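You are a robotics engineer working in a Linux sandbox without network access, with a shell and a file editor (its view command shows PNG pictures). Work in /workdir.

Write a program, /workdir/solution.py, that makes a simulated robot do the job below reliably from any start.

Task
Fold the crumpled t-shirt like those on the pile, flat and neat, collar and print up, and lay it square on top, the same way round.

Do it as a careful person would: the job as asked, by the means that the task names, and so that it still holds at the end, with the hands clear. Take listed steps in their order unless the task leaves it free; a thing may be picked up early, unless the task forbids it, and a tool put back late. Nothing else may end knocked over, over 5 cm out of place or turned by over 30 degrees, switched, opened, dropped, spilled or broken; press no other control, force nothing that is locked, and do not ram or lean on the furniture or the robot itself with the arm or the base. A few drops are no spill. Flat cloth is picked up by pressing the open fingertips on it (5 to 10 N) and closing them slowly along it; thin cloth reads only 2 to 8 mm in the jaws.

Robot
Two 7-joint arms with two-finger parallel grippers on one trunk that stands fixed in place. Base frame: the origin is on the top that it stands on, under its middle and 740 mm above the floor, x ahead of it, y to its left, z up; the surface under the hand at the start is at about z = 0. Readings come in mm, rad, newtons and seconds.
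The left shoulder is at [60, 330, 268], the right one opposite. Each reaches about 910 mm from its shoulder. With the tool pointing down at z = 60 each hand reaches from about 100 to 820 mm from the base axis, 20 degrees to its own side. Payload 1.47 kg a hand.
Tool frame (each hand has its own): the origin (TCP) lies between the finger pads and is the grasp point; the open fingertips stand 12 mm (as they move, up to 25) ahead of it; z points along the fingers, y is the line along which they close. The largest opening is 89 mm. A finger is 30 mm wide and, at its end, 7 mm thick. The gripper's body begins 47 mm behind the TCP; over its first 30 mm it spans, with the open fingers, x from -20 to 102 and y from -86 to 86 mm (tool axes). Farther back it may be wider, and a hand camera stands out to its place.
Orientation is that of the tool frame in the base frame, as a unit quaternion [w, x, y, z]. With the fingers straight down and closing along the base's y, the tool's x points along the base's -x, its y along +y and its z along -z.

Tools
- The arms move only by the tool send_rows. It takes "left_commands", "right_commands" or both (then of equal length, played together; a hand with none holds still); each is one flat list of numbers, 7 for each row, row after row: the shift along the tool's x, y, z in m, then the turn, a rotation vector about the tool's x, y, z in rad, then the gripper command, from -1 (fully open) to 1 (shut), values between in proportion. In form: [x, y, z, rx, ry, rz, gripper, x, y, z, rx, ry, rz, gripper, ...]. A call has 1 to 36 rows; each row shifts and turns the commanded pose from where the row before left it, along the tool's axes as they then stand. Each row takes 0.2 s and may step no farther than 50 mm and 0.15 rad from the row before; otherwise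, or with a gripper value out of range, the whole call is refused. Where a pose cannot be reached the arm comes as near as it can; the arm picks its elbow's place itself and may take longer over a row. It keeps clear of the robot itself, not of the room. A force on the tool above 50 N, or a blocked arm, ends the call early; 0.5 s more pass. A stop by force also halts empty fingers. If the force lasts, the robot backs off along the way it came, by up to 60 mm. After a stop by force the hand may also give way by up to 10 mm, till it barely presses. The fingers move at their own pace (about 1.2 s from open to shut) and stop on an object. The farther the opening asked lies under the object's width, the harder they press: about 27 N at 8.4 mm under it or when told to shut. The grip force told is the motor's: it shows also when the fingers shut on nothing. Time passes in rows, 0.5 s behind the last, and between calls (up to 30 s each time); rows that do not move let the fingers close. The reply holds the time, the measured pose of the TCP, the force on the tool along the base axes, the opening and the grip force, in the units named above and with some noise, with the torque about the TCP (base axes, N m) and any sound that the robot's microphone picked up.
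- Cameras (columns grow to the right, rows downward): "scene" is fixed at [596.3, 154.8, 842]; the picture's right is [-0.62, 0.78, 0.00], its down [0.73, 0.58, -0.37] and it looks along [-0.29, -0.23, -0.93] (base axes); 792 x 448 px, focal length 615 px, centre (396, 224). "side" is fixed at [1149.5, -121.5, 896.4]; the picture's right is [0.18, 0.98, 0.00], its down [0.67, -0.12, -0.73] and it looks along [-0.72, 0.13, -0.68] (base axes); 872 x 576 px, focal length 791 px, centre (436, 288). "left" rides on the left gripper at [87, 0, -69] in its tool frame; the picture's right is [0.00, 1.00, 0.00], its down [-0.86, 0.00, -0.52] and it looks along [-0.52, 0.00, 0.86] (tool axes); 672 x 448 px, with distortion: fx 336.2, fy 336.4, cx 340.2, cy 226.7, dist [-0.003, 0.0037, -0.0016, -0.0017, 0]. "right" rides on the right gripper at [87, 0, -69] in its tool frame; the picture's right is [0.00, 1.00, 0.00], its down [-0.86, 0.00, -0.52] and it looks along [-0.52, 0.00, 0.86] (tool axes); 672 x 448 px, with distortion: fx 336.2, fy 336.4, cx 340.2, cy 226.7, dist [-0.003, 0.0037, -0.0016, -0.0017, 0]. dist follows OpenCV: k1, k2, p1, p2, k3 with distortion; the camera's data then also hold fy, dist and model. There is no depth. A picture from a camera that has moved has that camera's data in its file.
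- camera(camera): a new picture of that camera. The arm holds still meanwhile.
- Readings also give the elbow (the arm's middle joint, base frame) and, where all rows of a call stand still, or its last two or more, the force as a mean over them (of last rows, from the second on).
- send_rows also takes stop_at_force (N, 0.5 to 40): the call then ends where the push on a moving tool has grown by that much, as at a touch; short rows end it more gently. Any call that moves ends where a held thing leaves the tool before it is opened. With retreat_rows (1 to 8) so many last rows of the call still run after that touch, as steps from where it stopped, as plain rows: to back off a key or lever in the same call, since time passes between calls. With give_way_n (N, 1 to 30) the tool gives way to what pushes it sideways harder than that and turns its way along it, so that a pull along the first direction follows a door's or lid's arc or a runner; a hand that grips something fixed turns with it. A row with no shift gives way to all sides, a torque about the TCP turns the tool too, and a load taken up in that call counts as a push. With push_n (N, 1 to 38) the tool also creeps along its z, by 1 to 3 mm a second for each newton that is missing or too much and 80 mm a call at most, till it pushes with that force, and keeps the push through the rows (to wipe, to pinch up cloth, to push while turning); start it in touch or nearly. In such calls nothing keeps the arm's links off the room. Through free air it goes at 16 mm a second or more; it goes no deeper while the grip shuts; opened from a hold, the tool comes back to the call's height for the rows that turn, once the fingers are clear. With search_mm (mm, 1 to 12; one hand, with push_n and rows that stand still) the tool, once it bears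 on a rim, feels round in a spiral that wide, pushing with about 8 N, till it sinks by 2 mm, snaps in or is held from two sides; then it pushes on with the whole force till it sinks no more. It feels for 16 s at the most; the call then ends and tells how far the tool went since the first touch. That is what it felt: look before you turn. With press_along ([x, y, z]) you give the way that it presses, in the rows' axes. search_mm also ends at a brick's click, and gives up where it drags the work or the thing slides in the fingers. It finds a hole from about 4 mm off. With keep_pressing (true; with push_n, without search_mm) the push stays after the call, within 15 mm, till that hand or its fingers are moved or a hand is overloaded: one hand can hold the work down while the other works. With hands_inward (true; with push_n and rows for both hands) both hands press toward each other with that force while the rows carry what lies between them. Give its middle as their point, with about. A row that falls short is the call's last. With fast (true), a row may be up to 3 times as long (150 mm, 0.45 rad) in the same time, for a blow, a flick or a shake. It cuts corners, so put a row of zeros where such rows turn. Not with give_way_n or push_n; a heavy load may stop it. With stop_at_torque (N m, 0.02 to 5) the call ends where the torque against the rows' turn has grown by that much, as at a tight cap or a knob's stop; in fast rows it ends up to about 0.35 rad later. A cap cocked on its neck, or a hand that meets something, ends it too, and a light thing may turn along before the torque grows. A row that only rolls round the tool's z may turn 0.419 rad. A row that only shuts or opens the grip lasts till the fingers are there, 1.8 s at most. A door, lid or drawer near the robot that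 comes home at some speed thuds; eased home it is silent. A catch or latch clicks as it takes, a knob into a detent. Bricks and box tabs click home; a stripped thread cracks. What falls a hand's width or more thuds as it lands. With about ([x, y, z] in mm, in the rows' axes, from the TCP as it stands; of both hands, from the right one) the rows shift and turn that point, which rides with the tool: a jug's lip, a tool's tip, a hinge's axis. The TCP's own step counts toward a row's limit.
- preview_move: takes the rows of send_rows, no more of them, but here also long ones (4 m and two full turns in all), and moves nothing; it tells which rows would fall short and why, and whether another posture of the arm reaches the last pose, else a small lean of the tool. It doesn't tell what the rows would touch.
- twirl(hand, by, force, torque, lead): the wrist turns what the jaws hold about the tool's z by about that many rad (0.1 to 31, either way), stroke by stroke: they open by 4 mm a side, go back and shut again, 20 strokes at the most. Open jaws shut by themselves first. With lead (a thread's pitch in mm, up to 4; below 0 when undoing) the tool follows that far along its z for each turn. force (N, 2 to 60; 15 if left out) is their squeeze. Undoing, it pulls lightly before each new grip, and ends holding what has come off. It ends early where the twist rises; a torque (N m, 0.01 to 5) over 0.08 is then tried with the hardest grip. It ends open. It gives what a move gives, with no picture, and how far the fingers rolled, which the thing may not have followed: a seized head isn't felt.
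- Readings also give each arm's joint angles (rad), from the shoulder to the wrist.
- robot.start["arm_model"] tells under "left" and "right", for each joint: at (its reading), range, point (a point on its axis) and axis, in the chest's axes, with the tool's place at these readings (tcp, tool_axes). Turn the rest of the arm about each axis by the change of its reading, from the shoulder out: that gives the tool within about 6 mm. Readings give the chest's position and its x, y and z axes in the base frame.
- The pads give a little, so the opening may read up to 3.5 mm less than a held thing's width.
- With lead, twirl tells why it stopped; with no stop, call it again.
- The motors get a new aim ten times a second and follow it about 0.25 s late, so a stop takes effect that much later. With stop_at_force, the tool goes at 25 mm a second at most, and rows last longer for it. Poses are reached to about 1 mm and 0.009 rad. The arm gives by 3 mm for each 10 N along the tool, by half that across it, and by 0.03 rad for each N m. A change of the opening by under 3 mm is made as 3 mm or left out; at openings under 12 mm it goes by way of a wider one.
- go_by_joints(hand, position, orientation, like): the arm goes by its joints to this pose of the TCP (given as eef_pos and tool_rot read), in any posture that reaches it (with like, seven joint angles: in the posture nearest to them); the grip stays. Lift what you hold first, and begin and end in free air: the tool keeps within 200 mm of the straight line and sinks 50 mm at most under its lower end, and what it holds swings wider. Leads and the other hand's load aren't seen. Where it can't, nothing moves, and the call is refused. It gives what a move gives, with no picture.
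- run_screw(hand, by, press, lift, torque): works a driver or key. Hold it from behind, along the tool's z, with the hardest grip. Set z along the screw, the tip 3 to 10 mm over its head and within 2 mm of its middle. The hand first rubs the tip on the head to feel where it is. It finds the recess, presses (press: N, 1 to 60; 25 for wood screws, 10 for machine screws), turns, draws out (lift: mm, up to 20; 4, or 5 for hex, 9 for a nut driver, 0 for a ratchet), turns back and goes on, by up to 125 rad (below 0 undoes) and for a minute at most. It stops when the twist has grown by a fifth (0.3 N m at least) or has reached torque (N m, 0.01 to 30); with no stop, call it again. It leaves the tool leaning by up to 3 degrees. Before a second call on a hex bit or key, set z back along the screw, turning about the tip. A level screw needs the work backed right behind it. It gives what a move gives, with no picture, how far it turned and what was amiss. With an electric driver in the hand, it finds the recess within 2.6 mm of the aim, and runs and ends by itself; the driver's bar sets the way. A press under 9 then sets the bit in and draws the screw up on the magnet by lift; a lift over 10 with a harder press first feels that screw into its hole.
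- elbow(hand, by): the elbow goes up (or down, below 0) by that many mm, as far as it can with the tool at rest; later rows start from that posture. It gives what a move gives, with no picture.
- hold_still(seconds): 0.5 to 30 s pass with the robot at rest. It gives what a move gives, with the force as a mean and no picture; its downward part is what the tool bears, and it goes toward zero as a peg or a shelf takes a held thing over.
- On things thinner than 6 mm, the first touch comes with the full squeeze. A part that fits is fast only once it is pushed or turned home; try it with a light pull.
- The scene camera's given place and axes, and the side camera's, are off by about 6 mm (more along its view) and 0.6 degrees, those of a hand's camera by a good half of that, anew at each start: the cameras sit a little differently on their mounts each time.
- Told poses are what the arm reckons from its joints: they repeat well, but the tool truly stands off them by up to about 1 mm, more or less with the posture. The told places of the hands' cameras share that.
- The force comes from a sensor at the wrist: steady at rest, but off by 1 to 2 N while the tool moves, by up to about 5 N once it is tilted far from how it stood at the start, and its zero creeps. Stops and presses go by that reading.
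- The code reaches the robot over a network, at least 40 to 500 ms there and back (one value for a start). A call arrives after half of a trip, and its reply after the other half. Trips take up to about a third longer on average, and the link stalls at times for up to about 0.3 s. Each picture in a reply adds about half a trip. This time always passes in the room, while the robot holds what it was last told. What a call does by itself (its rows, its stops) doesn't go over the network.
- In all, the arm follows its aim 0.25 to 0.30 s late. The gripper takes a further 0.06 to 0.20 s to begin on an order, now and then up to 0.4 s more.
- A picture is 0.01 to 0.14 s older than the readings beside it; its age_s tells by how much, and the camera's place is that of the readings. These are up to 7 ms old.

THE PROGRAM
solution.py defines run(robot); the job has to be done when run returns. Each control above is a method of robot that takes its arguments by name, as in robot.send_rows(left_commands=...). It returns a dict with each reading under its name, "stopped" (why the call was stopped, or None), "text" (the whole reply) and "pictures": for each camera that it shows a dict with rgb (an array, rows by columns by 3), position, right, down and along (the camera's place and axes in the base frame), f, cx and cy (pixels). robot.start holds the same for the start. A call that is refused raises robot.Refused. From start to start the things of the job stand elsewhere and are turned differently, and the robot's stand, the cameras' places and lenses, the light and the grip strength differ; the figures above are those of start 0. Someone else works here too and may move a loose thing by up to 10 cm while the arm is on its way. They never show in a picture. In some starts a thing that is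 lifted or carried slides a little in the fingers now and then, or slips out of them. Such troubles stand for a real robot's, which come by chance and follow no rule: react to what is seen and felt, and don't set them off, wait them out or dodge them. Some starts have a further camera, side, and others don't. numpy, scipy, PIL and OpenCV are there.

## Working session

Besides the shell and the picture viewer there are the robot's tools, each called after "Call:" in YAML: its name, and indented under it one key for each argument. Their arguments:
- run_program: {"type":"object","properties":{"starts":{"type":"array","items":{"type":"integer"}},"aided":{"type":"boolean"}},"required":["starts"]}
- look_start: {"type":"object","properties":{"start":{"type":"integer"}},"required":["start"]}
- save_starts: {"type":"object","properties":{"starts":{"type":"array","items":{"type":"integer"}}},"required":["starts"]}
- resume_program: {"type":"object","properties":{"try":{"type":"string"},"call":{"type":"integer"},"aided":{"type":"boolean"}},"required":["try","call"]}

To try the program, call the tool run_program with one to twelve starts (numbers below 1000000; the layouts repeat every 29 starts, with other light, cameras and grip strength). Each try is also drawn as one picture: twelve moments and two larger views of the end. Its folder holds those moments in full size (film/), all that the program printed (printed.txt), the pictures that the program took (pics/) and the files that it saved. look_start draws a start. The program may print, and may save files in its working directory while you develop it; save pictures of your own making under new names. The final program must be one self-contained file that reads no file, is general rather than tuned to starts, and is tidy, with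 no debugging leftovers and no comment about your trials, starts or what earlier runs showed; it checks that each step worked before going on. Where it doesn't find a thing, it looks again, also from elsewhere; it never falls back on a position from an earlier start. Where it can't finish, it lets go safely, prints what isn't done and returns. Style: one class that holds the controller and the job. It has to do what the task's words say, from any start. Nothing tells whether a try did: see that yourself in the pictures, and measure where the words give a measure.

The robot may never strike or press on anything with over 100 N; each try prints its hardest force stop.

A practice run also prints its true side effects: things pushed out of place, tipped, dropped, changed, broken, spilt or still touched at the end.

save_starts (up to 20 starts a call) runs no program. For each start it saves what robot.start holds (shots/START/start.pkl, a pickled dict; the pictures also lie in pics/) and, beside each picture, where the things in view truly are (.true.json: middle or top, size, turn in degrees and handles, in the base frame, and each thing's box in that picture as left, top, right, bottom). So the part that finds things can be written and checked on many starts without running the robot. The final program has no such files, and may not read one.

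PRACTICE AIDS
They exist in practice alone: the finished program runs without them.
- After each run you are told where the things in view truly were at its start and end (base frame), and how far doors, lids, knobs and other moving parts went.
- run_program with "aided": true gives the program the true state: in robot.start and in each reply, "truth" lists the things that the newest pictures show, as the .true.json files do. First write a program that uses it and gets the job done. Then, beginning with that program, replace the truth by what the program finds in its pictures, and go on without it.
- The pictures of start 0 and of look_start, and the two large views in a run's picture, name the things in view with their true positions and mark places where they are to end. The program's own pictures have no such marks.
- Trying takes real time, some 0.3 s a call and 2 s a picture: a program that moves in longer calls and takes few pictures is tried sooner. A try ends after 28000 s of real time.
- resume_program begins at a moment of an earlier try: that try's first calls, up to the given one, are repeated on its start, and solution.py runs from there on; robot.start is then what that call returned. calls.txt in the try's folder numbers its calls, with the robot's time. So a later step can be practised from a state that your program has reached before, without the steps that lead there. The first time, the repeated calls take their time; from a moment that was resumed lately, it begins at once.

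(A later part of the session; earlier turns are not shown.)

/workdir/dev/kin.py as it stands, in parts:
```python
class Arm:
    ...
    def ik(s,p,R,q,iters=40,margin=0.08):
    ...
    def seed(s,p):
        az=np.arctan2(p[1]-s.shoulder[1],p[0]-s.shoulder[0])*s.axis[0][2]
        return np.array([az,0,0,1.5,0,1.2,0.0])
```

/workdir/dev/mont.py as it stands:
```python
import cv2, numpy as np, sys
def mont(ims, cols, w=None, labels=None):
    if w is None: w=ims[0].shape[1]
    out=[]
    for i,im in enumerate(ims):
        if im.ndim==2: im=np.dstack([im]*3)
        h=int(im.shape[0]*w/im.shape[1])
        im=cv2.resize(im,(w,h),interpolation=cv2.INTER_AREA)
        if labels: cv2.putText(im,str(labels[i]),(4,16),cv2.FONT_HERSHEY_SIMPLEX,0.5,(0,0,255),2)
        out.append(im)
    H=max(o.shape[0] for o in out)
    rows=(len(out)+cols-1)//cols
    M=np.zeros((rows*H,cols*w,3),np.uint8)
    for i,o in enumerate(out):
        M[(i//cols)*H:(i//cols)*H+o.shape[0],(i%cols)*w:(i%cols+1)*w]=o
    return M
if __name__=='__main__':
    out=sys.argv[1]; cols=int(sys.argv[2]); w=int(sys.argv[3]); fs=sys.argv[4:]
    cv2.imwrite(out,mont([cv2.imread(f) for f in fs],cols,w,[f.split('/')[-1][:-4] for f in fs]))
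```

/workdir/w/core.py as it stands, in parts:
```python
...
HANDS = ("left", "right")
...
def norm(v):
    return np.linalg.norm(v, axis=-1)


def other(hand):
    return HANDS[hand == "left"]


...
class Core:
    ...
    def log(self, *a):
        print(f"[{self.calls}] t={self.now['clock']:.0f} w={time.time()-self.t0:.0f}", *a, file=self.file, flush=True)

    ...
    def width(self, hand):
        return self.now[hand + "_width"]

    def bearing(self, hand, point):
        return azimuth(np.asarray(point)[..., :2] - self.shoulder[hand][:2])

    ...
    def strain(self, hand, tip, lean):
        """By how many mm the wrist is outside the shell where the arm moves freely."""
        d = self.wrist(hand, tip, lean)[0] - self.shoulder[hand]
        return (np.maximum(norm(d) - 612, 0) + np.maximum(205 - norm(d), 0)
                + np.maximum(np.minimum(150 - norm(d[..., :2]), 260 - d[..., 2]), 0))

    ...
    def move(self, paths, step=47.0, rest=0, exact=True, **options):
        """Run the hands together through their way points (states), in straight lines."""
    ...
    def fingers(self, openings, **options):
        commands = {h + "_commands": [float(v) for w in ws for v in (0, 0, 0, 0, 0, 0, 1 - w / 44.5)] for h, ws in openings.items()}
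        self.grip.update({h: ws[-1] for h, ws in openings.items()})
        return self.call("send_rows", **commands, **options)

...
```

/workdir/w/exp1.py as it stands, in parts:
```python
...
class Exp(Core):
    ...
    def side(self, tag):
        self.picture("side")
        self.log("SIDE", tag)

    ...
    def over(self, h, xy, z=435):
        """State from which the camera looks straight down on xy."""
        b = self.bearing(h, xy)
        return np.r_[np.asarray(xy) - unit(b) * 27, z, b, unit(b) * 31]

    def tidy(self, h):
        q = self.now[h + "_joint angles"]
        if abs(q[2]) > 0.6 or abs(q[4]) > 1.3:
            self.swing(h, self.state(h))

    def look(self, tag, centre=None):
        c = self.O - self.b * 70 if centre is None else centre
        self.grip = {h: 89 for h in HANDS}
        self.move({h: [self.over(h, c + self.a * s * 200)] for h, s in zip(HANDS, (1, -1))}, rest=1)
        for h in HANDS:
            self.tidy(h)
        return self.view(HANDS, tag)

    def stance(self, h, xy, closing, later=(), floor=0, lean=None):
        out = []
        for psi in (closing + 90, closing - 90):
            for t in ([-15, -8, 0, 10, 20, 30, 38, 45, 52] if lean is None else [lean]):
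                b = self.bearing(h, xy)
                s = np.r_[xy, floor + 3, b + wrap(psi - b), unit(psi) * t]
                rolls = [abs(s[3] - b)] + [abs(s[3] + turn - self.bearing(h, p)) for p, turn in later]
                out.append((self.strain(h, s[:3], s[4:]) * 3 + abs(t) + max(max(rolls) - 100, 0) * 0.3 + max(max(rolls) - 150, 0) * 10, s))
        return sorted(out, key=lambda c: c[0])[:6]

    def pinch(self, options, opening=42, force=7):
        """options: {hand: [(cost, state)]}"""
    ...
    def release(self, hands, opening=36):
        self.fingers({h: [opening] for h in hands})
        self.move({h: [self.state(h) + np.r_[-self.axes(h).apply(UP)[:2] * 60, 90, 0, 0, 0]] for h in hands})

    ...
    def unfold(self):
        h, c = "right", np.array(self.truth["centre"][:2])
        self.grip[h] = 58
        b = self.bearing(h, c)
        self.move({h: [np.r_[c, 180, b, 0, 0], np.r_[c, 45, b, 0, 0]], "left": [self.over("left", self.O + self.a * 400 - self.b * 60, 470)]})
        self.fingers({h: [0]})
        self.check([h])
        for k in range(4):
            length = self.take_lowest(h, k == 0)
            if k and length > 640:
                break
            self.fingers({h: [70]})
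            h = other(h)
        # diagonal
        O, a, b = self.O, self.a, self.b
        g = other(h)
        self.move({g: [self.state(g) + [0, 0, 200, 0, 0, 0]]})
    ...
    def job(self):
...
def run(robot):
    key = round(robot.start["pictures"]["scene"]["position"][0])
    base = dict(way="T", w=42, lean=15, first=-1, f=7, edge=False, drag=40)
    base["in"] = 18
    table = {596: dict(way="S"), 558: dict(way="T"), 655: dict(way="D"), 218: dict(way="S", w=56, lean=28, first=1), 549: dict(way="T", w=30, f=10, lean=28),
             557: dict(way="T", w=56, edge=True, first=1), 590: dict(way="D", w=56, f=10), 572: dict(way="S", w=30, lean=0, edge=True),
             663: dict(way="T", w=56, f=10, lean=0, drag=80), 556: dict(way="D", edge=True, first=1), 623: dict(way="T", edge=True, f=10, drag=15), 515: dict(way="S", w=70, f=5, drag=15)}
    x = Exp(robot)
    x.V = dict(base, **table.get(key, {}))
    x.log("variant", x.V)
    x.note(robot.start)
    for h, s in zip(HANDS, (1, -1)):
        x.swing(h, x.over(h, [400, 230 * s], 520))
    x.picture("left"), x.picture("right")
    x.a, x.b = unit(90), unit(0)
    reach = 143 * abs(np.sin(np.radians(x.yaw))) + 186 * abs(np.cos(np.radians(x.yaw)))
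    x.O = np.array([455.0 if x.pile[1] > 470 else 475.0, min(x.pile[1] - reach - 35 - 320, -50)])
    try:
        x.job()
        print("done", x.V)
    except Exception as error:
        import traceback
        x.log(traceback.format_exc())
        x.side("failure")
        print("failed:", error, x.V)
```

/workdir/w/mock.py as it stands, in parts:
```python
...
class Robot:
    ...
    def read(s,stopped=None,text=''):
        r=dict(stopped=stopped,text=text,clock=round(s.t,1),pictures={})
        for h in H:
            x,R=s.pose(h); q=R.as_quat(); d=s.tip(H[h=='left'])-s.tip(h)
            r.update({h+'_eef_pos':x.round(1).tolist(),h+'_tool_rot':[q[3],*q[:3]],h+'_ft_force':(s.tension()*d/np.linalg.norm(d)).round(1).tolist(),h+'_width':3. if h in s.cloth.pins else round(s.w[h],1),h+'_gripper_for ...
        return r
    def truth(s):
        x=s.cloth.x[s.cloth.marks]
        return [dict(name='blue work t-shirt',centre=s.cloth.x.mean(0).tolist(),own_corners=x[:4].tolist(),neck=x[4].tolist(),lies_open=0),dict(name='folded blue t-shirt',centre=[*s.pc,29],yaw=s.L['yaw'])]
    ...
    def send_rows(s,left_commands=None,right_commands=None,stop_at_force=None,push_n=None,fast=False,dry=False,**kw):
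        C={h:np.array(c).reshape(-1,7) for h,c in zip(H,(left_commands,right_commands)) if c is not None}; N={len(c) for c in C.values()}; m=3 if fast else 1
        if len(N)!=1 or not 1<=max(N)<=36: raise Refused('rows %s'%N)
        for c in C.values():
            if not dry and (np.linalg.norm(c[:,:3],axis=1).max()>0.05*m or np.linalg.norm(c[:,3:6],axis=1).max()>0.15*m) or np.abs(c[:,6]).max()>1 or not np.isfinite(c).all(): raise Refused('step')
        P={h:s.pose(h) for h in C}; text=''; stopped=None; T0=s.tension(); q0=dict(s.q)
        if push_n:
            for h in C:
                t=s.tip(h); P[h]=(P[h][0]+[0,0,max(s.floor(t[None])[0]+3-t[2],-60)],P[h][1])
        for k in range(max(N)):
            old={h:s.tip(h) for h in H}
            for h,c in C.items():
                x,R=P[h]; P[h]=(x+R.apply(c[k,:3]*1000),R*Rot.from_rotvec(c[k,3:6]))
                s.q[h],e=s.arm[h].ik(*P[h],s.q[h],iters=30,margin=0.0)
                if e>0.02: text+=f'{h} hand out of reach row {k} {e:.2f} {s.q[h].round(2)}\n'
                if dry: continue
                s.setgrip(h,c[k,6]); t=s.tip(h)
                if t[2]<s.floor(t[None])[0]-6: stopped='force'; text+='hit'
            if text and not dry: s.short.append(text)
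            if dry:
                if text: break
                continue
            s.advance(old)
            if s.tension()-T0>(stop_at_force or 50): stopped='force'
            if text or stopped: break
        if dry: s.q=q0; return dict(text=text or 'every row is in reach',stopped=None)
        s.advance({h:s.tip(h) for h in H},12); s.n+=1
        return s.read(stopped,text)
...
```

```bash
cd /workdir; grep -v "cam \|truth" runs/006_start17/printed.txt | sed 's/F=\[[^]]*\]//g; s/wall=[0-9]* stop=None pics=\[\]//' | paste - - | cut -c1-230 | head -50
```

```text
variant {'w': 60, 'f': 7, 'drag': 60, 'yc': -130} Sun Dec 27 09:10:28 2026	[1] move t=1.7  | l [349.9, 330.2, 399.9] w=88.8  | r [349.5, -330.9, 400.3] w=88.8 
      q [1.01, -0.8, -0.56, 2.05, -0.4, 1.78, -2.63] [0.91, -0.76, -0.52, 2.06, -0.35, 1.75, -2.7]	[2] goto t=5.5  | l [449.9, 330.4, 500.2] w=88.8  | r [349.6, -330.2, 400.2] w=88.8 
      q [0.02, -0.62, -0.01, 2.02, -0.01, 1.2, 0.0] [0.91, -0.75, -0.52, 2.06, -0.35, 1.76, -2.7]	[3] goto t=9.4  | l [449.8, 330.4, 500.2] w=88.8  | r [449.9, -249.9, 399.9] w=88.8 
      q [0.02, -0.62, -0.01, 2.02, -0.01, 1.2, 0.0] [0.19, -0.53, 0.01, 2.16, -0.0, 1.17, 0.03]	[4] move t=12.6  | l [449.7, 330.1, 500.2] w=88.8  | r [553.9, 35.7, 80.9] w=58.0 
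      q [0.02, -0.62, -0.01, 2.02, -0.01, 1.2, 0.0] [0.45, 0.66, 0.23, 1.57, -0.17, 0.94, 0.1]	[5] still t=18.2  | l [449.7, 330.2, 500.2] w=88.8  | r [553.9, 35.4, 81.1] w=6.4 
      q [0.02, -0.62, -0.01, 2.02, -0.01, 1.2, 0.0] [0.45, 0.66, 0.24, 1.57, -0.17, 0.93, 0.1]	[6] move t=23.7  | l [299.9, 329.8, 560.0] w=88.8  | r [438.9, -15.1, 970.1] w=6.4 
      q [0.68, -1.73, -0.68, 2.67, 0.44, 0.73, -0.99] [0.36, -0.0, 0.33, 0.91, -0.03, 0.41, 0.02]	target 2 [431. -62. 566.]
[9] move t=26.8  | l [431.3, -62.8, 564.8] w=88.8  | r [438.8, -15.4, 969.9] w=6.4 	      q [1.81, -0.37, -0.75, 2.36, 0.32, -0.78, -0.54] [0.36, -0.0, 0.33, 0.91, -0.02, 0.41, 0.02]
[10] still t=29.0  | l [431.3, -62.0, 565.2] w=2.4  | r [438.8, -15.1, 969.9] w=6.4 	      q [1.81, -0.37, -0.75, 2.36, 0.32, -0.78, -0.54] [0.36, -0.0, 0.33, 0.91, -0.03, 0.41, 0.02]
[11] still t=31.1  | l [431.2, -62.0, 565.0] w=2.4  | r [438.4, -15.5, 970.1] w=88.8 	      q [1.81, -0.37, -0.75, 2.36, 0.32, -0.78, -0.54] [0.36, -0.0, 0.33, 0.91, -0.02, 0.41, 0.02]
[12] move t=33.7  | l [431.2, -62.1, 565.0] w=2.4  | r [300.3, -330.0, 799.1] w=88.8 	      q [1.81, -0.37, -0.75, 2.36, 0.32, -0.78, -0.54] [0.09, -0.98, -0.01, 1.79, -0.1, 0.93, 0.07]
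[13] move t=37.4  | l [442.5, -20.2, 970.6] w=2.4  | r [300.5, -329.3, 379.8] w=88.8 	      q [0.05, 0.21, 0.99, 0.7, -0.48, 0.49, 0.2] [0.22, -1.86, -1.34, 2.98, 0.18, 0.98, -1.3]
target 0 [459. -53. 267.]	[16] move t=38.9  | l [442.7, -20.0, 970.4] w=2.4  | r [310.6, -290.0, 345.9] w=88.8 
    ! right hand out of reach, approached as far as the arm can: row 2 (row 2: the arm would meet the robot's body; short by 26.0 mm and 0.035 rad)	      q [0.04, 0.21, 0.99, 0.7, -0.48, 0.49, 0.2] [-0.0, -1.61, -1.24, 3.16, 0.52,
[17] still t=40.9  | l [442.7, -20.1, 970.4] w=2.4  | r [310.5, -290.3, 346.9] w=0.0 	      q [0.05, 0.21, 0.99, 0.7, -0.48, 0.49, 0.2] [0.0, -1.61, -1.24, 3.16, 0.52, 0.95, -1.65]
[18] move t=44.5  | l [499.8, 70.2, 620.3] w=2.4  | r [500.8, -381.3, 519.1] w=0.0 	      q [-0.29, -0.02, 0.8, 1.1, 0.02, 1.49, 0.52] [0.02, 0.08, -0.15, 1.09, 0.02, 1.94, -0.12]
[19] move t=49.3  | l [659.8, 214.9, 468.6] w=2.4  | r [658.8, -474.6, 469.2] w=0.0 	      q [-0.31, 0.35, 0.71, 1.08, -0.27, 1.44, 1.89] [-0.04, 0.28, -0.26, 1.13, 0.09, 1.36, 1.29]
[21] move t=53.1  | l [350.4, 211.4, 65.9] w=2.4  | r [340.1, -477.1, 50.2] w=0.0 	      q [-0.35, -0.26, 0.81, 2.78, 0.32, 0.58, 1.75] [-0.14, -0.14, -0.36, 2.79, -0.11, 0.48, 1.16]
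[23] still t=56.4  | l [350.9, 210.3, 67.7] w=88.8  | r [340.2, -477.0, 50.6] w=0.0 	      q [-0.35, -0.27, 0.82, 2.78, 0.31, 0.59, 1.75] [-0.14, -0.14, -0.36, 2.79, -0.12, 0.48, 1.17]
[24] move t=60.8  | l [459.4, 43.3, 599.9] w=88.8  | r [340.2, -477.0, 50.7] w=0.0 	      q [0.07, -0.09, 0.56, 1.22, -0.07, 1.5, 0.28] [-0.14, -0.14, -0.36, 2.79, -0.12, 0.48, 1.17]
next 1 [570.  56.  56.]	[26] move t=64.8  | l [555.1, 55.3, 37.9] w=60.4  | r [340.2, -476.9, 50.7] w=0.0 
      q [0.13, 0.62, 0.43, 1.82, -0.34, 0.77, 2.31] [-0.14, -0.14, -0.36, 2.79, -0.12, 0.48, 1.17]	[27] still t=69.8  | l [556.4, 54.4, 39.8] w=14.0  | r [340.2, -477.0, 50.7] w=0.0 
      q [0.13, 0.62, 0.42, 1.82, -0.34, 0.78, 2.3] [-0.14, -0.14, -0.36, 2.79, -0.12, 0.48, 1.17]	[29] move t=71.4  | l [554.2, 56.3, 185.8] w=12.8  | r [340.1, -477.0, 200.8] w=0.0 
      q [0.1, 0.39, 0.48, 1.7, -0.19, 1.1, 2.21] [-0.19, -0.53, -0.27, 2.6, -0.16, 1.06, 1.22]	[30] move t=75.8  | l [679.4, 124.7, 579.4] w=12.4  | r [681.4, -387.6, 579.4] w=0.0 
      q [-0.04, 0.24, 0.47, 1.1, -0.16, 1.06, 1.96] [-0.04, 0.17, -0.07, 1.11, 0.02, 1.17, 1.47]	[32] move t=80.4  | l [265.5, 121.3, 39.8] w=12.8  | r [260.6, -383.4, 31.4] w=0.0 
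      q [0.18, -0.14, 0.66, 2.8, 0.15, 0.55, 2.27] [-0.12, -0.14, -0.15, 2.84, -0.02, 0.82, 1.33]	[33] still t=83.5  | l [266.5, 120.3, 44.2] w=50.0  | r [260.9, -383.3, 31.9] w=49.6 
      q [0.18, -0.16, 0.66, 2.79, 0.15, 0.57, 2.27] [-0.12, -0.14, -0.15, 2.84, -0.02, 0.82, 1.33]	[34] move t=87.7  | l [460.5, 66.2, 601.4] w=88.8  | r [402.2, -422.7, 498.6] w=88.4 
      q [0.4, -0.12, 0.21, 1.25, -0.1, 1.51, 0.26] [0.34, -0.8, -0.36, 2.06, -0.27, 1.3, 0.01]	{'left': (array([630.38556149, 236.43751426]), 90, 0), 'right': (array([578.46134195, 100.42208866]), -90, 0)}
[38] move t=92.3  | l [640.1, 234.1, 60.0] w=65.6  | r [577.7, 101.2, 36.4] w=59.6 	      q [0.14, 0.58, 0.03, 1.76, -0.01, 0.78, 1.74] [0.54, 0.95, 0.24, 1.19, -0.22, 1.02, 2.37]
[39] still t=106.9  | l [631.8, 237.6, 68.6] w=8.8  | r [579.6, 102.2, 33.0] w=9.2 	      q [0.14, 0.55, 0.02, 1.77, -0.01, 0.82, 1.74] [0.55, 0.95, 0.23, 1.2, -0.22, 1.0, 2.37]
[40] move t=108.3  | l [629.6, 237.6, 164.6] w=8.4  | r [577.7, 101.7, 127.3] w=8.8 	      q [0.15, 0.41, 0.01, 1.68, -0.01, 1.05, 1.74] [0.55, 0.84, 0.24, 1.12, -0.18, 1.2, 2.35]
[43] move t=114.1  | l [681.1, 125.2, 579.8] w=7.6  | r [682.0, -382.4, 582.4] w=8.0 	      q [0.28, 0.23, 0.05, 1.09, -0.02, 1.06, 1.9] [-0.06, 0.18, -0.03, 1.09, 0.0, 1.18, 1.48]
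[45] move t=118.9  | l [261.7, 123.1, 33.7] w=6.8  | r [263.5, -386.6, 36.3] w=7.6 	      q [0.49, -0.11, 0.32, 2.81, 0.06, 0.53, 2.33] [-0.21, -0.15, -0.07, 2.83, -0.01, 0.84, 1.31]
[46] still t=122.1  | l [262.0, 122.2, 35.9] w=50.4  | r [264.0, -386.9, 38.4] w=49.6 	      q [0.49, -0.12, 0.32, 2.82, 0.08, 0.52, 2.33] [-0.21, -0.16, -0.08, 2.83, 0.0, 0.84, 1.29]
[47] move t=126.4  | l [455.9, 53.9, 611.6] w=88.8  | r [404.1, -411.1, 491.4] w=88.8 	      q [0.65, -0.08, 0.04, 1.18, -0.17, 1.54, 0.3] [0.27, -0.78, -0.31, 2.08, -0.22, 1.28, -0.02]
Sun Dec 27 09:30:52 2026	
```

```bash
cd /workdir/w && python3 - <<'E'
s=open('mock.py').read()
s=s.replace("s.q[h],e=s.arm[h].ik(*P[h],s.q[h],iters=30,margin=0.0)","s.q[h],e=s.arm[h].ik(*P[h],s.q[h]-np.array([0,0,0.25*s.q[h][2],0,0,0,0]),iters=30,margin=0.0)")
open('mock.py','w').write(s)
s=open('exp1.py').read()
s=s.replace("if abs(q[2]) > 0.6 or abs(q[4]) > 1.3:","if abs(q[2]) > 1.0 or abs(q[4]) > 1.4:")
s=s.replace("""        self.move({h: [np.r_[c, 180, b, 0, 0], np.r_[c, 45, b, 0, 0]], "left": [self.over("left", self.O + self.a * 400 - self.b * 60, 470)]})
        self.fingers({h: [0]})
""","""        self.move({h: [np.r_[c, 180, b, 0, 0], np.r_[c, 45, b, 0, 0]], "left": [self.over("left", self.O + self.a * 400 - self.b * 60, 470)]})
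        self.fingers({h: [0]})
        if self.width(h) < 0.8:
            self.pinch({h: self.stance(h, c, b + 90)})
""")
s=s.replace("""    try:
        x.job()
        print("done", x.V)
    except Exception as error:
        import traceback
        x.log(traceback.format_exc())
        x.side("failure")
        print("failed:", error, x.V)
""","""    for attempt in range(2):
        try:
            x.job()
            print("done", x.V)
            return
        except Exception as error:
            import traceback
            x.log(traceback.format_exc())
            x.side("failure")
            print("failed:", round(x.now["clock"]), error, x.V)
            if x.now["clock"] > 100:
                return
            x.move({h: [np.r_[x.O + x.a * s * 150, 250, x.bearing(h, x.O), 0, 0]] for h, s in zip(HANDS, (1, -1))}, exact=False)
            x.release(HANDS, 70)
            points = x.look("again")
            x.truth["centre"] = points[np.argmin(norm(points - points.mean(0)))]
""")
open('exp1.py','w').write(s)
E
cat core.py exp1.py > ../solution.py; (python3 mock.py ../solution.py 29 58 13 42 23 > a.txt 2>&1 &  python3 mock.py ../solution.py 52 81 17 46 26 55 > b.txt 2>&1; wait); cat a.txt b.txt | cut -c1-250; grep -h "GAP\|MISS\|EMPTY\|!" mock/*/log.txt | cut -c1-150
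```

```text
failed: 54 a hand fell short of its goal {'way': 'T', 'w': 42, 'lean': 15, 'first': -1, 'f': 7, 'edge': False, 'drag': 40, 'in': 18}
failed: 112 a hand fell short of its goal {'way': 'T', 'w': 42, 'lean': 15, 'first': -1, 'f': 7, 'edge': False, 'drag': 40, 'in': 18}
== 29 t=112 u -817..-170 v -184..-112 short ['right hand out of reach row 12 0.07 [-3.05 -2.02  0.2   2.34  1.27  2.99 -0.35]\n', 'right hand out of reach row 12 0.09 [-3.05 -2.02  0.07  2.3   1.07  3.11 -0.46]\n']
done {'way': 'D', 'w': 42, 'lean': 15, 'first': -1, 'f': 7, 'edge': False, 'drag': 40, 'in': 18}
== 58 t=167 u -152..245 v -205..154 short []
failed: 97 a hand fell short of its goal {'way': 'S', 'w': 56, 'lean': 28, 'first': 1, 'f': 7, 'edge': False, 'drag': 40, 'in': 18}
failed: 134 a hand fell short of its goal {'way': 'S', 'w': 56, 'lean': 28, 'first': 1, 'f': 7, 'edge': False, 'drag': 40, 'in': 18}
== 13 t=135 u -568..-13 v -14..216 short ['right hand out of reach row 22 0.08 [-2.79 -2.02 -0.03  2.23  1.03  3.11 -1.27]\n', 'right hand out of reach row 2 0.02 [-2.71 -2.02 -0.01  2.15  1.33  3.11 -1.25]\n', 'right hand out of reach row 1 0.27 [-2
failed: 77 a hand fell short of its goal {'way': 'T', 'w': 30, 'lean': 28, 'first': -1, 'f': 10, 'edge': False, 'drag': 40, 'in': 18}
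failed: 118 a hand fell short of its goal {'way': 'T', 'w': 30, 'lean': 28, 'first': -1, 'f': 10, 'edge': False, 'drag': 40, 'in': 18}
== 42 t=119 u -594..-10 v -16..245 short ['right hand out of reach row 21 0.05 [-3.05 -1.94 -0.01  2.14  1.83  3.11 -0.73]\n', 'right hand out of reach row 1 0.43 [-2.59 -2.02 -0.19  2.34  1.7   3.11 -1.43]\n']
done {'way': 'T', 'w': 56, 'lean': 15, 'first': 1, 'f': 7, 'edge': True, 'drag': 40, 'in': 18}
== 23 t=168 u -180..197 v -197..177 short []
failed: 122 a hand fell short of its goal {'way': 'D', 'w': 56, 'lean': 15, 'first': -1, 'f': 10, 'edge': False, 'drag': 40, 'in': 18}
== 52 t=123 u -870..-196 v -16..380 short ['left hand out of reach row 16 0.16 [ 1.07  1.4  -0.55  0.67 -0.52  0.18  1.75]\n']
failed: 76 a hand fell short of its goal {'way': 'S', 'w': 30, 'lean': 0, 'first': -1, 'f': 7, 'edge': True, 'drag': 40, 'in': 18}
failed: 147 a hand fell short of its goal {'way': 'S', 'w': 30, 'lean': 0, 'first': -1, 'f': 7, 'edge': True, 'drag': 40, 'in': 18}
== 81 t=148 u -638..-487 v -20..208 short ['right hand out of reach row 22 0.06 [-3.05 -1.95 -0.02  2.15  2.3   3.11 -0.2 ]\n', 'right hand out of reach row 18 0.09 [-3.05 -0.58  1.45  1.25  1.22  2.68 -2.19]\n']
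failed: 95 a hand fell short of its goal {'way': 'T', 'w': 56, 'lean': 0, 'first': -1, 'f': 10, 'edge': False, 'drag': 80, 'in': 18}
done {'way': 'T', 'w': 56, 'lean': 0, 'first': -1, 'f': 10, 'edge': False, 'drag': 80, 'in': 18}
== 17 t=262 u -162..155 v -203..148 short ['right hand out of reach row 26 0.08 [-3.05 -2.02  0.09  2.24  1.37  3.07 -1.14]\n']
failed: 134 a hand fell short of its goal {'way': 'D', 'w': 42, 'lean': 15, 'first': 1, 'f': 7, 'edge': True, 'drag': 40, 'in': 18}
== 46 t=134 u -887..-526 v -191..156 short ['left hand out of reach row 10 0.05 [ 1.19  1.69  0.01  0.24 -0.02  0.18  1.2 ]\n']
done {'way': 'T', 'w': 42, 'lean': 15, 'first': -1, 'f': 10, 'edge': True, 'drag': 15, 'in': 18}
== 26 t=169 u -193..221 v -169..174 short []
failed: 73 a hand fell short of its goal {'way': 'S', 'w': 70, 'lean': 15, 'first': -1, 'f': 5, 'edge': False, 'drag': 15, 'in': 18}
failed: 163 a hand fell short of its goal {'way': 'S', 'w': 70, 'lean': 15, 'first': -1, 'f': 5, 'edge': False, 'drag': 15, 'in': 18}
== 55 t=163 u -782..-186 v -113..496 short ['left hand out of reach row 12 0.28 [-2.55 -2.02 -0.13  2.19  1.49  3.11  0.57]\n', 'left hand out of reach row 0 0.03 [-2.52 -2.02 -0.12  2.17  1.59  3.11  0.55]\n', 'left hand out of reach row 15 0.15 [ 1
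[84] t=142 w=9 GAP [-22.0, -30.0]
[86] t=145 w=9 GAP [-23.0, -22.0, -22.0, -22.0, -22.0, -17.0, 37.0]
[52] t=97 w=7     ! right hand out of reach row 22 0.08 [-2.79 -2.02 -0.03  2.23  1.03  3.11 -1.27]
[52] t=97 w=7 MISS 236
[54] t=99 w=7     ! right hand out of reach row 2 0.02 [-2.71 -2.02 -0.01  2.15  1.33  3.11 -1.25]
[54] t=99 w=7 MISS 80
[76] t=134 w=10     ! right hand out of reach row 1 0.27 [-2.45 -2.02 -0.09  2.36  1.57  3.11 -1.47]
[76] t=134 w=10 MISS 287
[51] t=95 w=7     ! right hand out of reach row 26 0.08 [-3.05 -2.02  0.09  2.24  1.37  3.07 -1.14]
[51] t=95 w=7 MISS 235
[147] t=242 w=19 GAP [-34.0, 4.0]
[149] t=246 w=19 GAP [25.0, 34.0, 34.0, 34.0, 34.0, 45.0]
[92] t=149 w=10 GAP [20.0, 7.0]
[94] t=153 w=11 GAP [15.0, 21.0, 24.0, 24.0, 25.0, 45.0]
[93] t=149 w=10 GAP [-30.0, 9.0]
[28] t=54 w=5     ! right hand out of reach row 12 0.07 [-3.05 -2.02  0.2   2.34  1.27  2.99 -0.35]
[28] t=54 w=5 MISS 134
[60] t=112 w=10     ! right hand out of reach row 12 0.09 [-3.05 -2.02  0.07  2.3   1.07  3.11 -0.46]
[60] t=112 w=10 MISS 139
[42] t=77 w=6     ! right hand out of reach row 21 0.05 [-3.05 -1.94 -0.01  2.14  1.83  3.11 -0.73]
[42] t=77 w=6 MISS 303
[68] t=118 w=9     ! right hand out of reach row 1 0.43 [-2.59 -2.02 -0.19  2.34  1.7   3.11 -1.43]
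[68] t=118 w=9 MISS 297
[77] t=128 w=10 GAP [18.0, -19.0]
[79] t=131 w=10 GAP [7.0, 82.0]
[80] t=134 w=10     ! left hand out of reach row 10 0.05 [ 1.19  1.69  0.01  0.24 -0.02  0.18  1.2 ]
[80] t=134 w=10 MISS 58
[75] t=122 w=11     ! left hand out of reach row 16 0.16 [ 1.07  1.4  -0.55  0.67 -0.52  0.18  1.75]
[75] t=122 w=11 MISS 87
[37] t=73 w=5     ! left hand out of reach row 12 0.28 [-2.55 -2.02 -0.13  2.19  1.49  3.11  0.57]
[37] t=73 w=5 MISS 164
[39] t=74 w=5     ! left hand out of reach row 0 0.03 [-2.52 -2.02 -0.12  2.17  1.59  3.11  0.55]
[39] t=74 w=5 MISS 212
[91] t=163 w=11     ! left hand out of reach row 15 0.15 [ 1.2   1.46 -0.99  0.85 -0.03  0.15  1.49]
[91] t=163 w=11 MISS 127
[78] t=129 w=11 GAP [7.0, -42.0]
[80] t=131 w=11 GAP [-26.0, 67.0]
[91] t=146 w=12 GAP [-18.0, 26.0]
[93] t=149 w=12 GAP [52.0, 41.0, 25.0, 26.0, 29.0, 66.0]
[42] t=76 w=7     ! right hand out of reach row 22 0.06 [-3.05 -1.95 -0.02  2.15  2.3   3.11 -0.2 ]
[42] t=76 w=7 MISS 312
[82] t=147 w=13     ! right hand out of reach row 18 0.09 [-3.05 -0.58  1.45  1.25  1.22  2.68 -2.19]
[82] t=147 w=13 MISS 64
```

```bash
cd /workdir/w && python3 - <<'E'
s=open('mock.py').read()
s=s.replace("s.q[h]-np.array([0,0,0.25*s.q[h][2],0,0,0,0])","s.q[h]+0.2*(s.arm[h].seed(P[h][0])-s.q[h])*[1,0,1,0,0,0,0]")
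open('mock.py','w').write(s)
s=open('exp1.py').read()
s=s.replace("""h, c = "right", np.array(self.truth["centre"][:2])""","""h, c = self.V["hand"], np.array(self.truth["centre"][:2])""")
s=s.replace(""""left": [self.over("left", self.O + self.a * 400 - self.b * 60, 470)]})""","""other(h): [self.over(other(h), self.O + self.a * (400 if h == "right" else -330) - self.b * 60, 470)]})""")
s=s.replace("""base = dict(way="T",""","""base = dict(hand="left", way="T",""")
s=s.replace("""558: dict(way="T")""","""558: dict(way="T", hand="right")""").replace("""218: dict(way="S",""","""218: dict(hand="right", way="S",""")
s=s.replace("""        for psi in (closing + 90, closing - 90):
""","""        for psi, cost in [(closing + side + skew, abs(skew) * 1.2) for side in (90, -90) for skew in (0, -20, 20)]:
""")
s=s.replace("out.append((self.strain(h, s[:3], s[4:]) * 3 +","out.append((cost + self.strain(h, s[:3], s[4:]) * 3 +")
s=s.replace("key=lambda c: c[0])[:6]","key=lambda c: c[0])[:24]")
open('exp1.py','w').write(s)
E
cat core.py exp1.py > ../solution.py; (python3 mock.py ../solution.py 0 29 58 13 42 23 > a.txt 2>&1 &  python3 mock.py ../solution.py 52 81 17 46 26 55 > b.txt 2>&1; wait); cat a.txt b.txt | cut -c1-150; grep "GAP\|MISS\|EMPTY\|!" mock/*/log.txt | cut -c1-150; grep "STRIP" mock/*/log.txt
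```

```text
failed: 21 matmul: Input operand 0 does not have enough dimensions (has 0, gufunc core with signature (n?,k),(k,m?)->(n?,m?) requires 1) {'hand': 'lef
failed: 40 matmul: Input operand 0 does not have enough dimensions (has 0, gufunc core with signature (n?,k),(k,m?)->(n?,m?) requires 1) {'hand': 'lef
== 0 t=46 u -458..-268 v -122..52 short []
done {'hand': 'right', 'way': 'T', 'w': 42, 'lean': 15, 'first': -1, 'f': 7, 'edge': False, 'drag': 40, 'in': 18}
== 29 t=170 u -215..177 v -196..163 short []
done {'hand': 'left', 'way': 'D', 'w': 42, 'lean': 15, 'first': -1, 'f': 7, 'edge': False, 'drag': 40, 'in': 18}
== 58 t=179 u -254..231 v -187..164 short []
done {'hand': 'right', 'way': 'S', 'w': 56, 'lean': 28, 'first': 1, 'f': 7, 'edge': False, 'drag': 40, 'in': 18}
== 13 t=170 u -195..196 v -202..136 short []
done {'hand': 'left', 'way': 'T', 'w': 30, 'lean': 28, 'first': -1, 'f': 10, 'edge': False, 'drag': 40, 'in': 18}
== 42 t=171 u -192..200 v -190..173 short []
done {'hand': 'left', 'way': 'T', 'w': 56, 'lean': 15, 'first': 1, 'f': 7, 'edge': True, 'drag': 40, 'in': 18}
== 23 t=168 u -214..112 v -186..161 short []
failed: 107 no cloth on the line {'hand': 'left', 'way': 'D', 'w': 56, 'lean': 15, 'first': -1, 'f': 10, 'edge': False, 'drag': 40, 'in': 18}
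== 52 t=108 u -790..-209 v 4..373 short []
done {'hand': 'left', 'way': 'S', 'w': 30, 'lean': 0, 'first': -1, 'f': 7, 'edge': True, 'drag': 40, 'in': 18}
== 81 t=154 u -160..194 v -205..169 short []
done {'hand': 'left', 'way': 'T', 'w': 56, 'lean': 0, 'first': -1, 'f': 10, 'edge': False, 'drag': 80, 'in': 18}
== 17 t=170 u -237..194 v -205..145 short []
failed: 123 a hand fell short of its goal {'hand': 'left', 'way': 'D', 'w': 42, 'lean': 15, 'first': 1, 'f': 7, 'edge': True, 'drag': 40, 'in': 18}
== 46 t=123 u -864..-200 v -278..160 short ['left hand out of reach row 19 0.09 [ 1.17  1.49 -0.68  0.5  -0.22  0.22  1.2 ]\n']
done {'hand': 'left', 'way': 'T', 'w': 42, 'lean': 15, 'first': -1, 'f': 10, 'edge': True, 'drag': 15, 'in': 18}
== 26 t=204 u -158..147 v -198..159 short []
done {'hand': 'left', 'way': 'S', 'w': 70, 'lean': 15, 'first': -1, 'f': 5, 'edge': False, 'drag': 15, 'in': 18}
== 55 t=171 u -169..155 v -167..147 short []
mock/13/log.txt:[90] t=152 w=16 GAP [15.0, 2.0]
mock/13/log.txt:[92] t=155 w=17 GAP [30.0, 43.0, 43.0, 43.0, 52.0, -13.0]
mock/13/log.txt:[94] t=161 w=17 GAP [20.0, 95.0]
mock/23/log.txt:[92] t=149 w=12 GAP [-16.0, -20.0]
mock/23/log.txt:[94] t=153 w=13 GAP [-16.0, -12.0, -8.0, -8.0, -3.0, 44.0]
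mock/26/log.txt:[110] t=184 w=19 GAP [-45.0, 11.0]
mock/26/log.txt:[112] t=188 w=19 GAP [20.0, 10.0, 10.0, 10.0, 10.0, 13.0, 41.0]
mock/26/log.txt:[114] t=194 w=21 GAP [37.0, 22.0]
mock/29/log.txt:[92] t=149 w=15 GAP [-7.0, 10.0]
mock/29/log.txt:[94] t=153 w=16 GAP [29.0, 39.0, 43.0, 47.0, 53.0, 74.0]
mock/42/log.txt:[92] t=150 w=15 GAP [-10.0, -1.0]
mock/42/log.txt:[94] t=154 w=16 GAP [26.0, 34.0, 34.0, 34.0, 38.0, 49.0, -13.0]
mock/42/log.txt:[96] t=160 w=16 GAP [20.0, 77.0]
mock/46/log.txt:[74] t=123 w=14     ! left hand out of reach row 19 0.09 [ 1.17  1.49 -0.68  0.5  -0.22  0.22  1.2 ]
mock/46/log.txt:[74] t=123 w=14 MISS 121
mock/55/log.txt:[90] t=150 w=11 GAP [-48.0, -3.0]
mock/55/log.txt:[92] t=154 w=11 GAP [7.0, 2.0, 2.0, 2.0, 2.0, 2.0, 34.0]
mock/55/log.txt:[94] t=160 w=12 GAP [27.0, 15.0]
mock/55/log.txt:[96] t=162 w=12 GAP [26.0]
mock/58/log.txt:[86] t=141 w=15 GAP [55.0, 5.0]
mock/58/log.txt:[88] t=144 w=15 GAP [-32.0, 69.0]
mock/58/log.txt:[99] t=158 w=16 GAP [-1.0, -26.0]
mock/81/log.txt:[81] t=135 w=11 GAP [-27.0, 5.0]
mock/81/log.txt:[83] t=138 w=11 GAP [18.0, 17.0, 21.0, 25.0, 31.0, 39.0, 45.0]
mock/13/log.txt:[86] t=146 w=16 STRIP [473. -77.] [698. 271.] 88.8982925415039
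mock/17/log.txt:[88] t=144 w=13 STRIP [ 487. -194.] [304. 655.] 94.49045181274414
mock/23/log.txt:[88] t=142 w=12 STRIP [ 476. -106.] [271. 525.] 91.50743579864502
mock/26/log.txt:[106] t=177 w=18 STRIP [ 453. -143.] [327. 647.] -89.11859595775606
mock/29/log.txt:[88] t=143 w=15 STRIP [470. -92.] [657. 310.] -91.80115509033205
mock/42/log.txt:[88] t=144 w=15 STRIP [429. -79.] [684. 309.] -90.3113784790039
mock/46/log.txt:[73] t=118 w=13 STRIP [ 498. -192.] [663. 411.] -95.57219696044922
mock/55/log.txt:[86] t=144 w=10 STRIP [ 457. -150.] [230. 647.] -86.8201699256897
mock/58/log.txt:[82] t=134 w=14 STRIP [476. -85.] [617. 412.] 86.07408905029297
mock/81/log.txt:[77] t=127 w=10 STRIP [ 488. -127.] [257. 559.] -89.32990449666977
```

```bash
cd /workdir/w && grep -v truth mock/0/log.txt | cut -c1-200 | sed 's/F=\[[^]]*\]//g' | head -14; for n in 55 42; do grep -v truth mock/$n/log.txt | sed 's/F=\[[^]]*\]//g' | grep -A7 STRIP | cut -c1-200; done; python3 ../dev/mont.py m.png 4 450 mock/0/v0*_tip.png mock/0/h0*.png mock/55/v*strip.png mock/42/v*strip.png mock/55/v*drape2.png mock/42/v*drape1.png
```

```text
[0] t=0 w=0 variant {'hand': 'left', 'way': 'S', 'w': 42, 'lean': 15, 'first': -1, 'f': 7, 'edge': False, 'drag': 40, 'in': 18}
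[1] t=3 w=0     go_by_joints  |l [374, 238, 520] w=89.0  q=[0.3, -0.8, 0.0, 2.0, 0.0, 1.4, -0.0] |r [373, -121, 324] w=89.0  q=[1.1, -0.4, -0.4, 2.0, -0.1, 1.5, -2
[2] t=6 w=0     go_by_joints  |l [374, 238, 520] w=89.0  q=[0.3, -0.8, 0.0, 2.0, 0.0, 1.4, -0.0] |r [374, -238, 520] w=89.0  q=[0.3, -0.8, 0.0, 2.0, -0.0, 1.4, 0.0
[5] t=10 w=0     send_rows  |l [546, 52, 45] w=58.0  q=[0.5, 0.5, 0.0, 1.9, -0.0, 0.8, 0.0] |r [389, -408, 470] w=89.0  q=[-0.1, -0.8, -0.0, 2.2, -0.1, 1.3, 0.1]
[6] t=10 w=0     send_rows  |l [546, 52, 45] w=3.0  q=[0.5, 0.5, 0.0, 1.9, -0.0, 0.8, 0.0] |r [389, -408, 470] w=89.0  q=[-0.1, -0.8, -0.0, 2.2, -0.1, 1.3, 0.1]
[7] t=15 w=1     send_rows  |l [445, -124, 800] w=3.0  q=[0.8, -0.0, 0.0, 1.1, 0.0, 0.7, -0.0] |r [385, -504, 470] w=89.0  q=[-0.7, 0.2, -0.4, 1.4, 0.9, 2.4, -2.1]
[8] t=15 w=1 LENGTH 528.0
[9] t=15 w=1 SIDE hang
[10] t=21 w=1     send_rows  |l [445, 255, 238] w=3.0  q=[0.3, -0.3, -0.1, 2.2, -0.0, 1.2, 0.0] |r [390, -213, 330] w=89.0  q=[-0.3, -1.0, 0.4, 2.6, 0.6, 1.1, -0.5
[11] t=21 w=2 Traceback (most recent call last):
  File "../solution.py", line 686, in run
    x.job()
    ~~~~~^^
  File "../solution.py", line 541, in job
[86] t=144 w=10 STRIP [ 457. -150.] [230. 647.] -86.8201699256897
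[86] t=144 w=10 PINCH {'left': [368.0, -106.0, 3.0, 3.0, 20.0, 1.0], 'right': [532.0, -97.0, 3.0, 3.0, 0.0, 0.0]} gap 43
[87] t=148 w=10     send_rows  |l [368, -106, 24] w=70.0  q=[1.0, 0.4, 0.1, 2.1, -0.7, 0.6, 1.7] |r [532, -97, 19] w=70.0  q=[0.4, 0.5, 0.1, 2.0, -0.1, 0.7, 0.4]
[88] t=150 w=11     send_rows  |l [368, -106, 3] w=3.0  q=[1.0, 0.5, 0.0, 2.1, -0.7, 0.5, 1.7] |r [532, -97, 3] w=3.0  q=[0.4, 0.5, 0.0, 2.0, -0.0, 0.6, 0.4]
[90] t=150 w=11 GAP [-48.0, -3.0]
[91] t=154 w=11     send_rows  |l [376, -226, 412] w=3.0  q=[1.0, 0.3, 0.1, 1.1, -0.0, 1.4, 1.1] |r [538, -216, 412] w=3.0  q=[0.3, 0.1, -0.0, 1.3, 0.0, 1.7, 0.2]
[92] t=154 w=11 SIDE cross hold
[92] t=154 w=11 GAP [7.0, 2.0, 2.0, 2.0, 2.0, 2.0, 34.0]
[88] t=144 w=15 STRIP [429. -79.] [684. 309.] -90.3113784790039
[88] t=144 w=15 PINCH {'left': [341.0, -49.0, 3.0, -0.0, 10.0, -0.0], 'right': [537.0, -50.0, 3.0, 20.0, 0.0, 0.0]} gap 50
[89] t=148 w=15     send_rows  |l [341, -49, 22] w=30.0  q=[0.9, 0.3, 0.1, 2.3, -0.4, 0.5, 1.3] |r [537, -50, 19] w=30.0  q=[0.4, 0.5, 0.1, 1.9, -0.1, 0.7, 0.2]
[90] t=150 w=15     send_rows  |l [341, -49, 3] w=3.0  q=[0.9, 0.3, 0.0, 2.3, -0.4, 0.4, 1.3] |r [537, -50, 3] w=3.0  q=[0.5, 0.6, 0.0, 1.9, -0.0, 0.7, 0.2]
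[92] t=150 w=15 GAP [-10.0, -1.0]
[93] t=154 w=15     send_rows  |l [341, -169, 432] w=3.0  q=[1.0, 0.3, 0.0, 1.1, -0.0, 1.6, 1.1] |r [535, -170, 432] w=3.0  q=[0.3, 0.2, -0.0, 1.1, 0.0, 1.8, -0.0]
[94] t=154 w=16 SIDE cross hold
[94] t=154 w=16 GAP [26.0, 34.0, 34.0, 34.0, 38.0, 49.0, -13.0]
```

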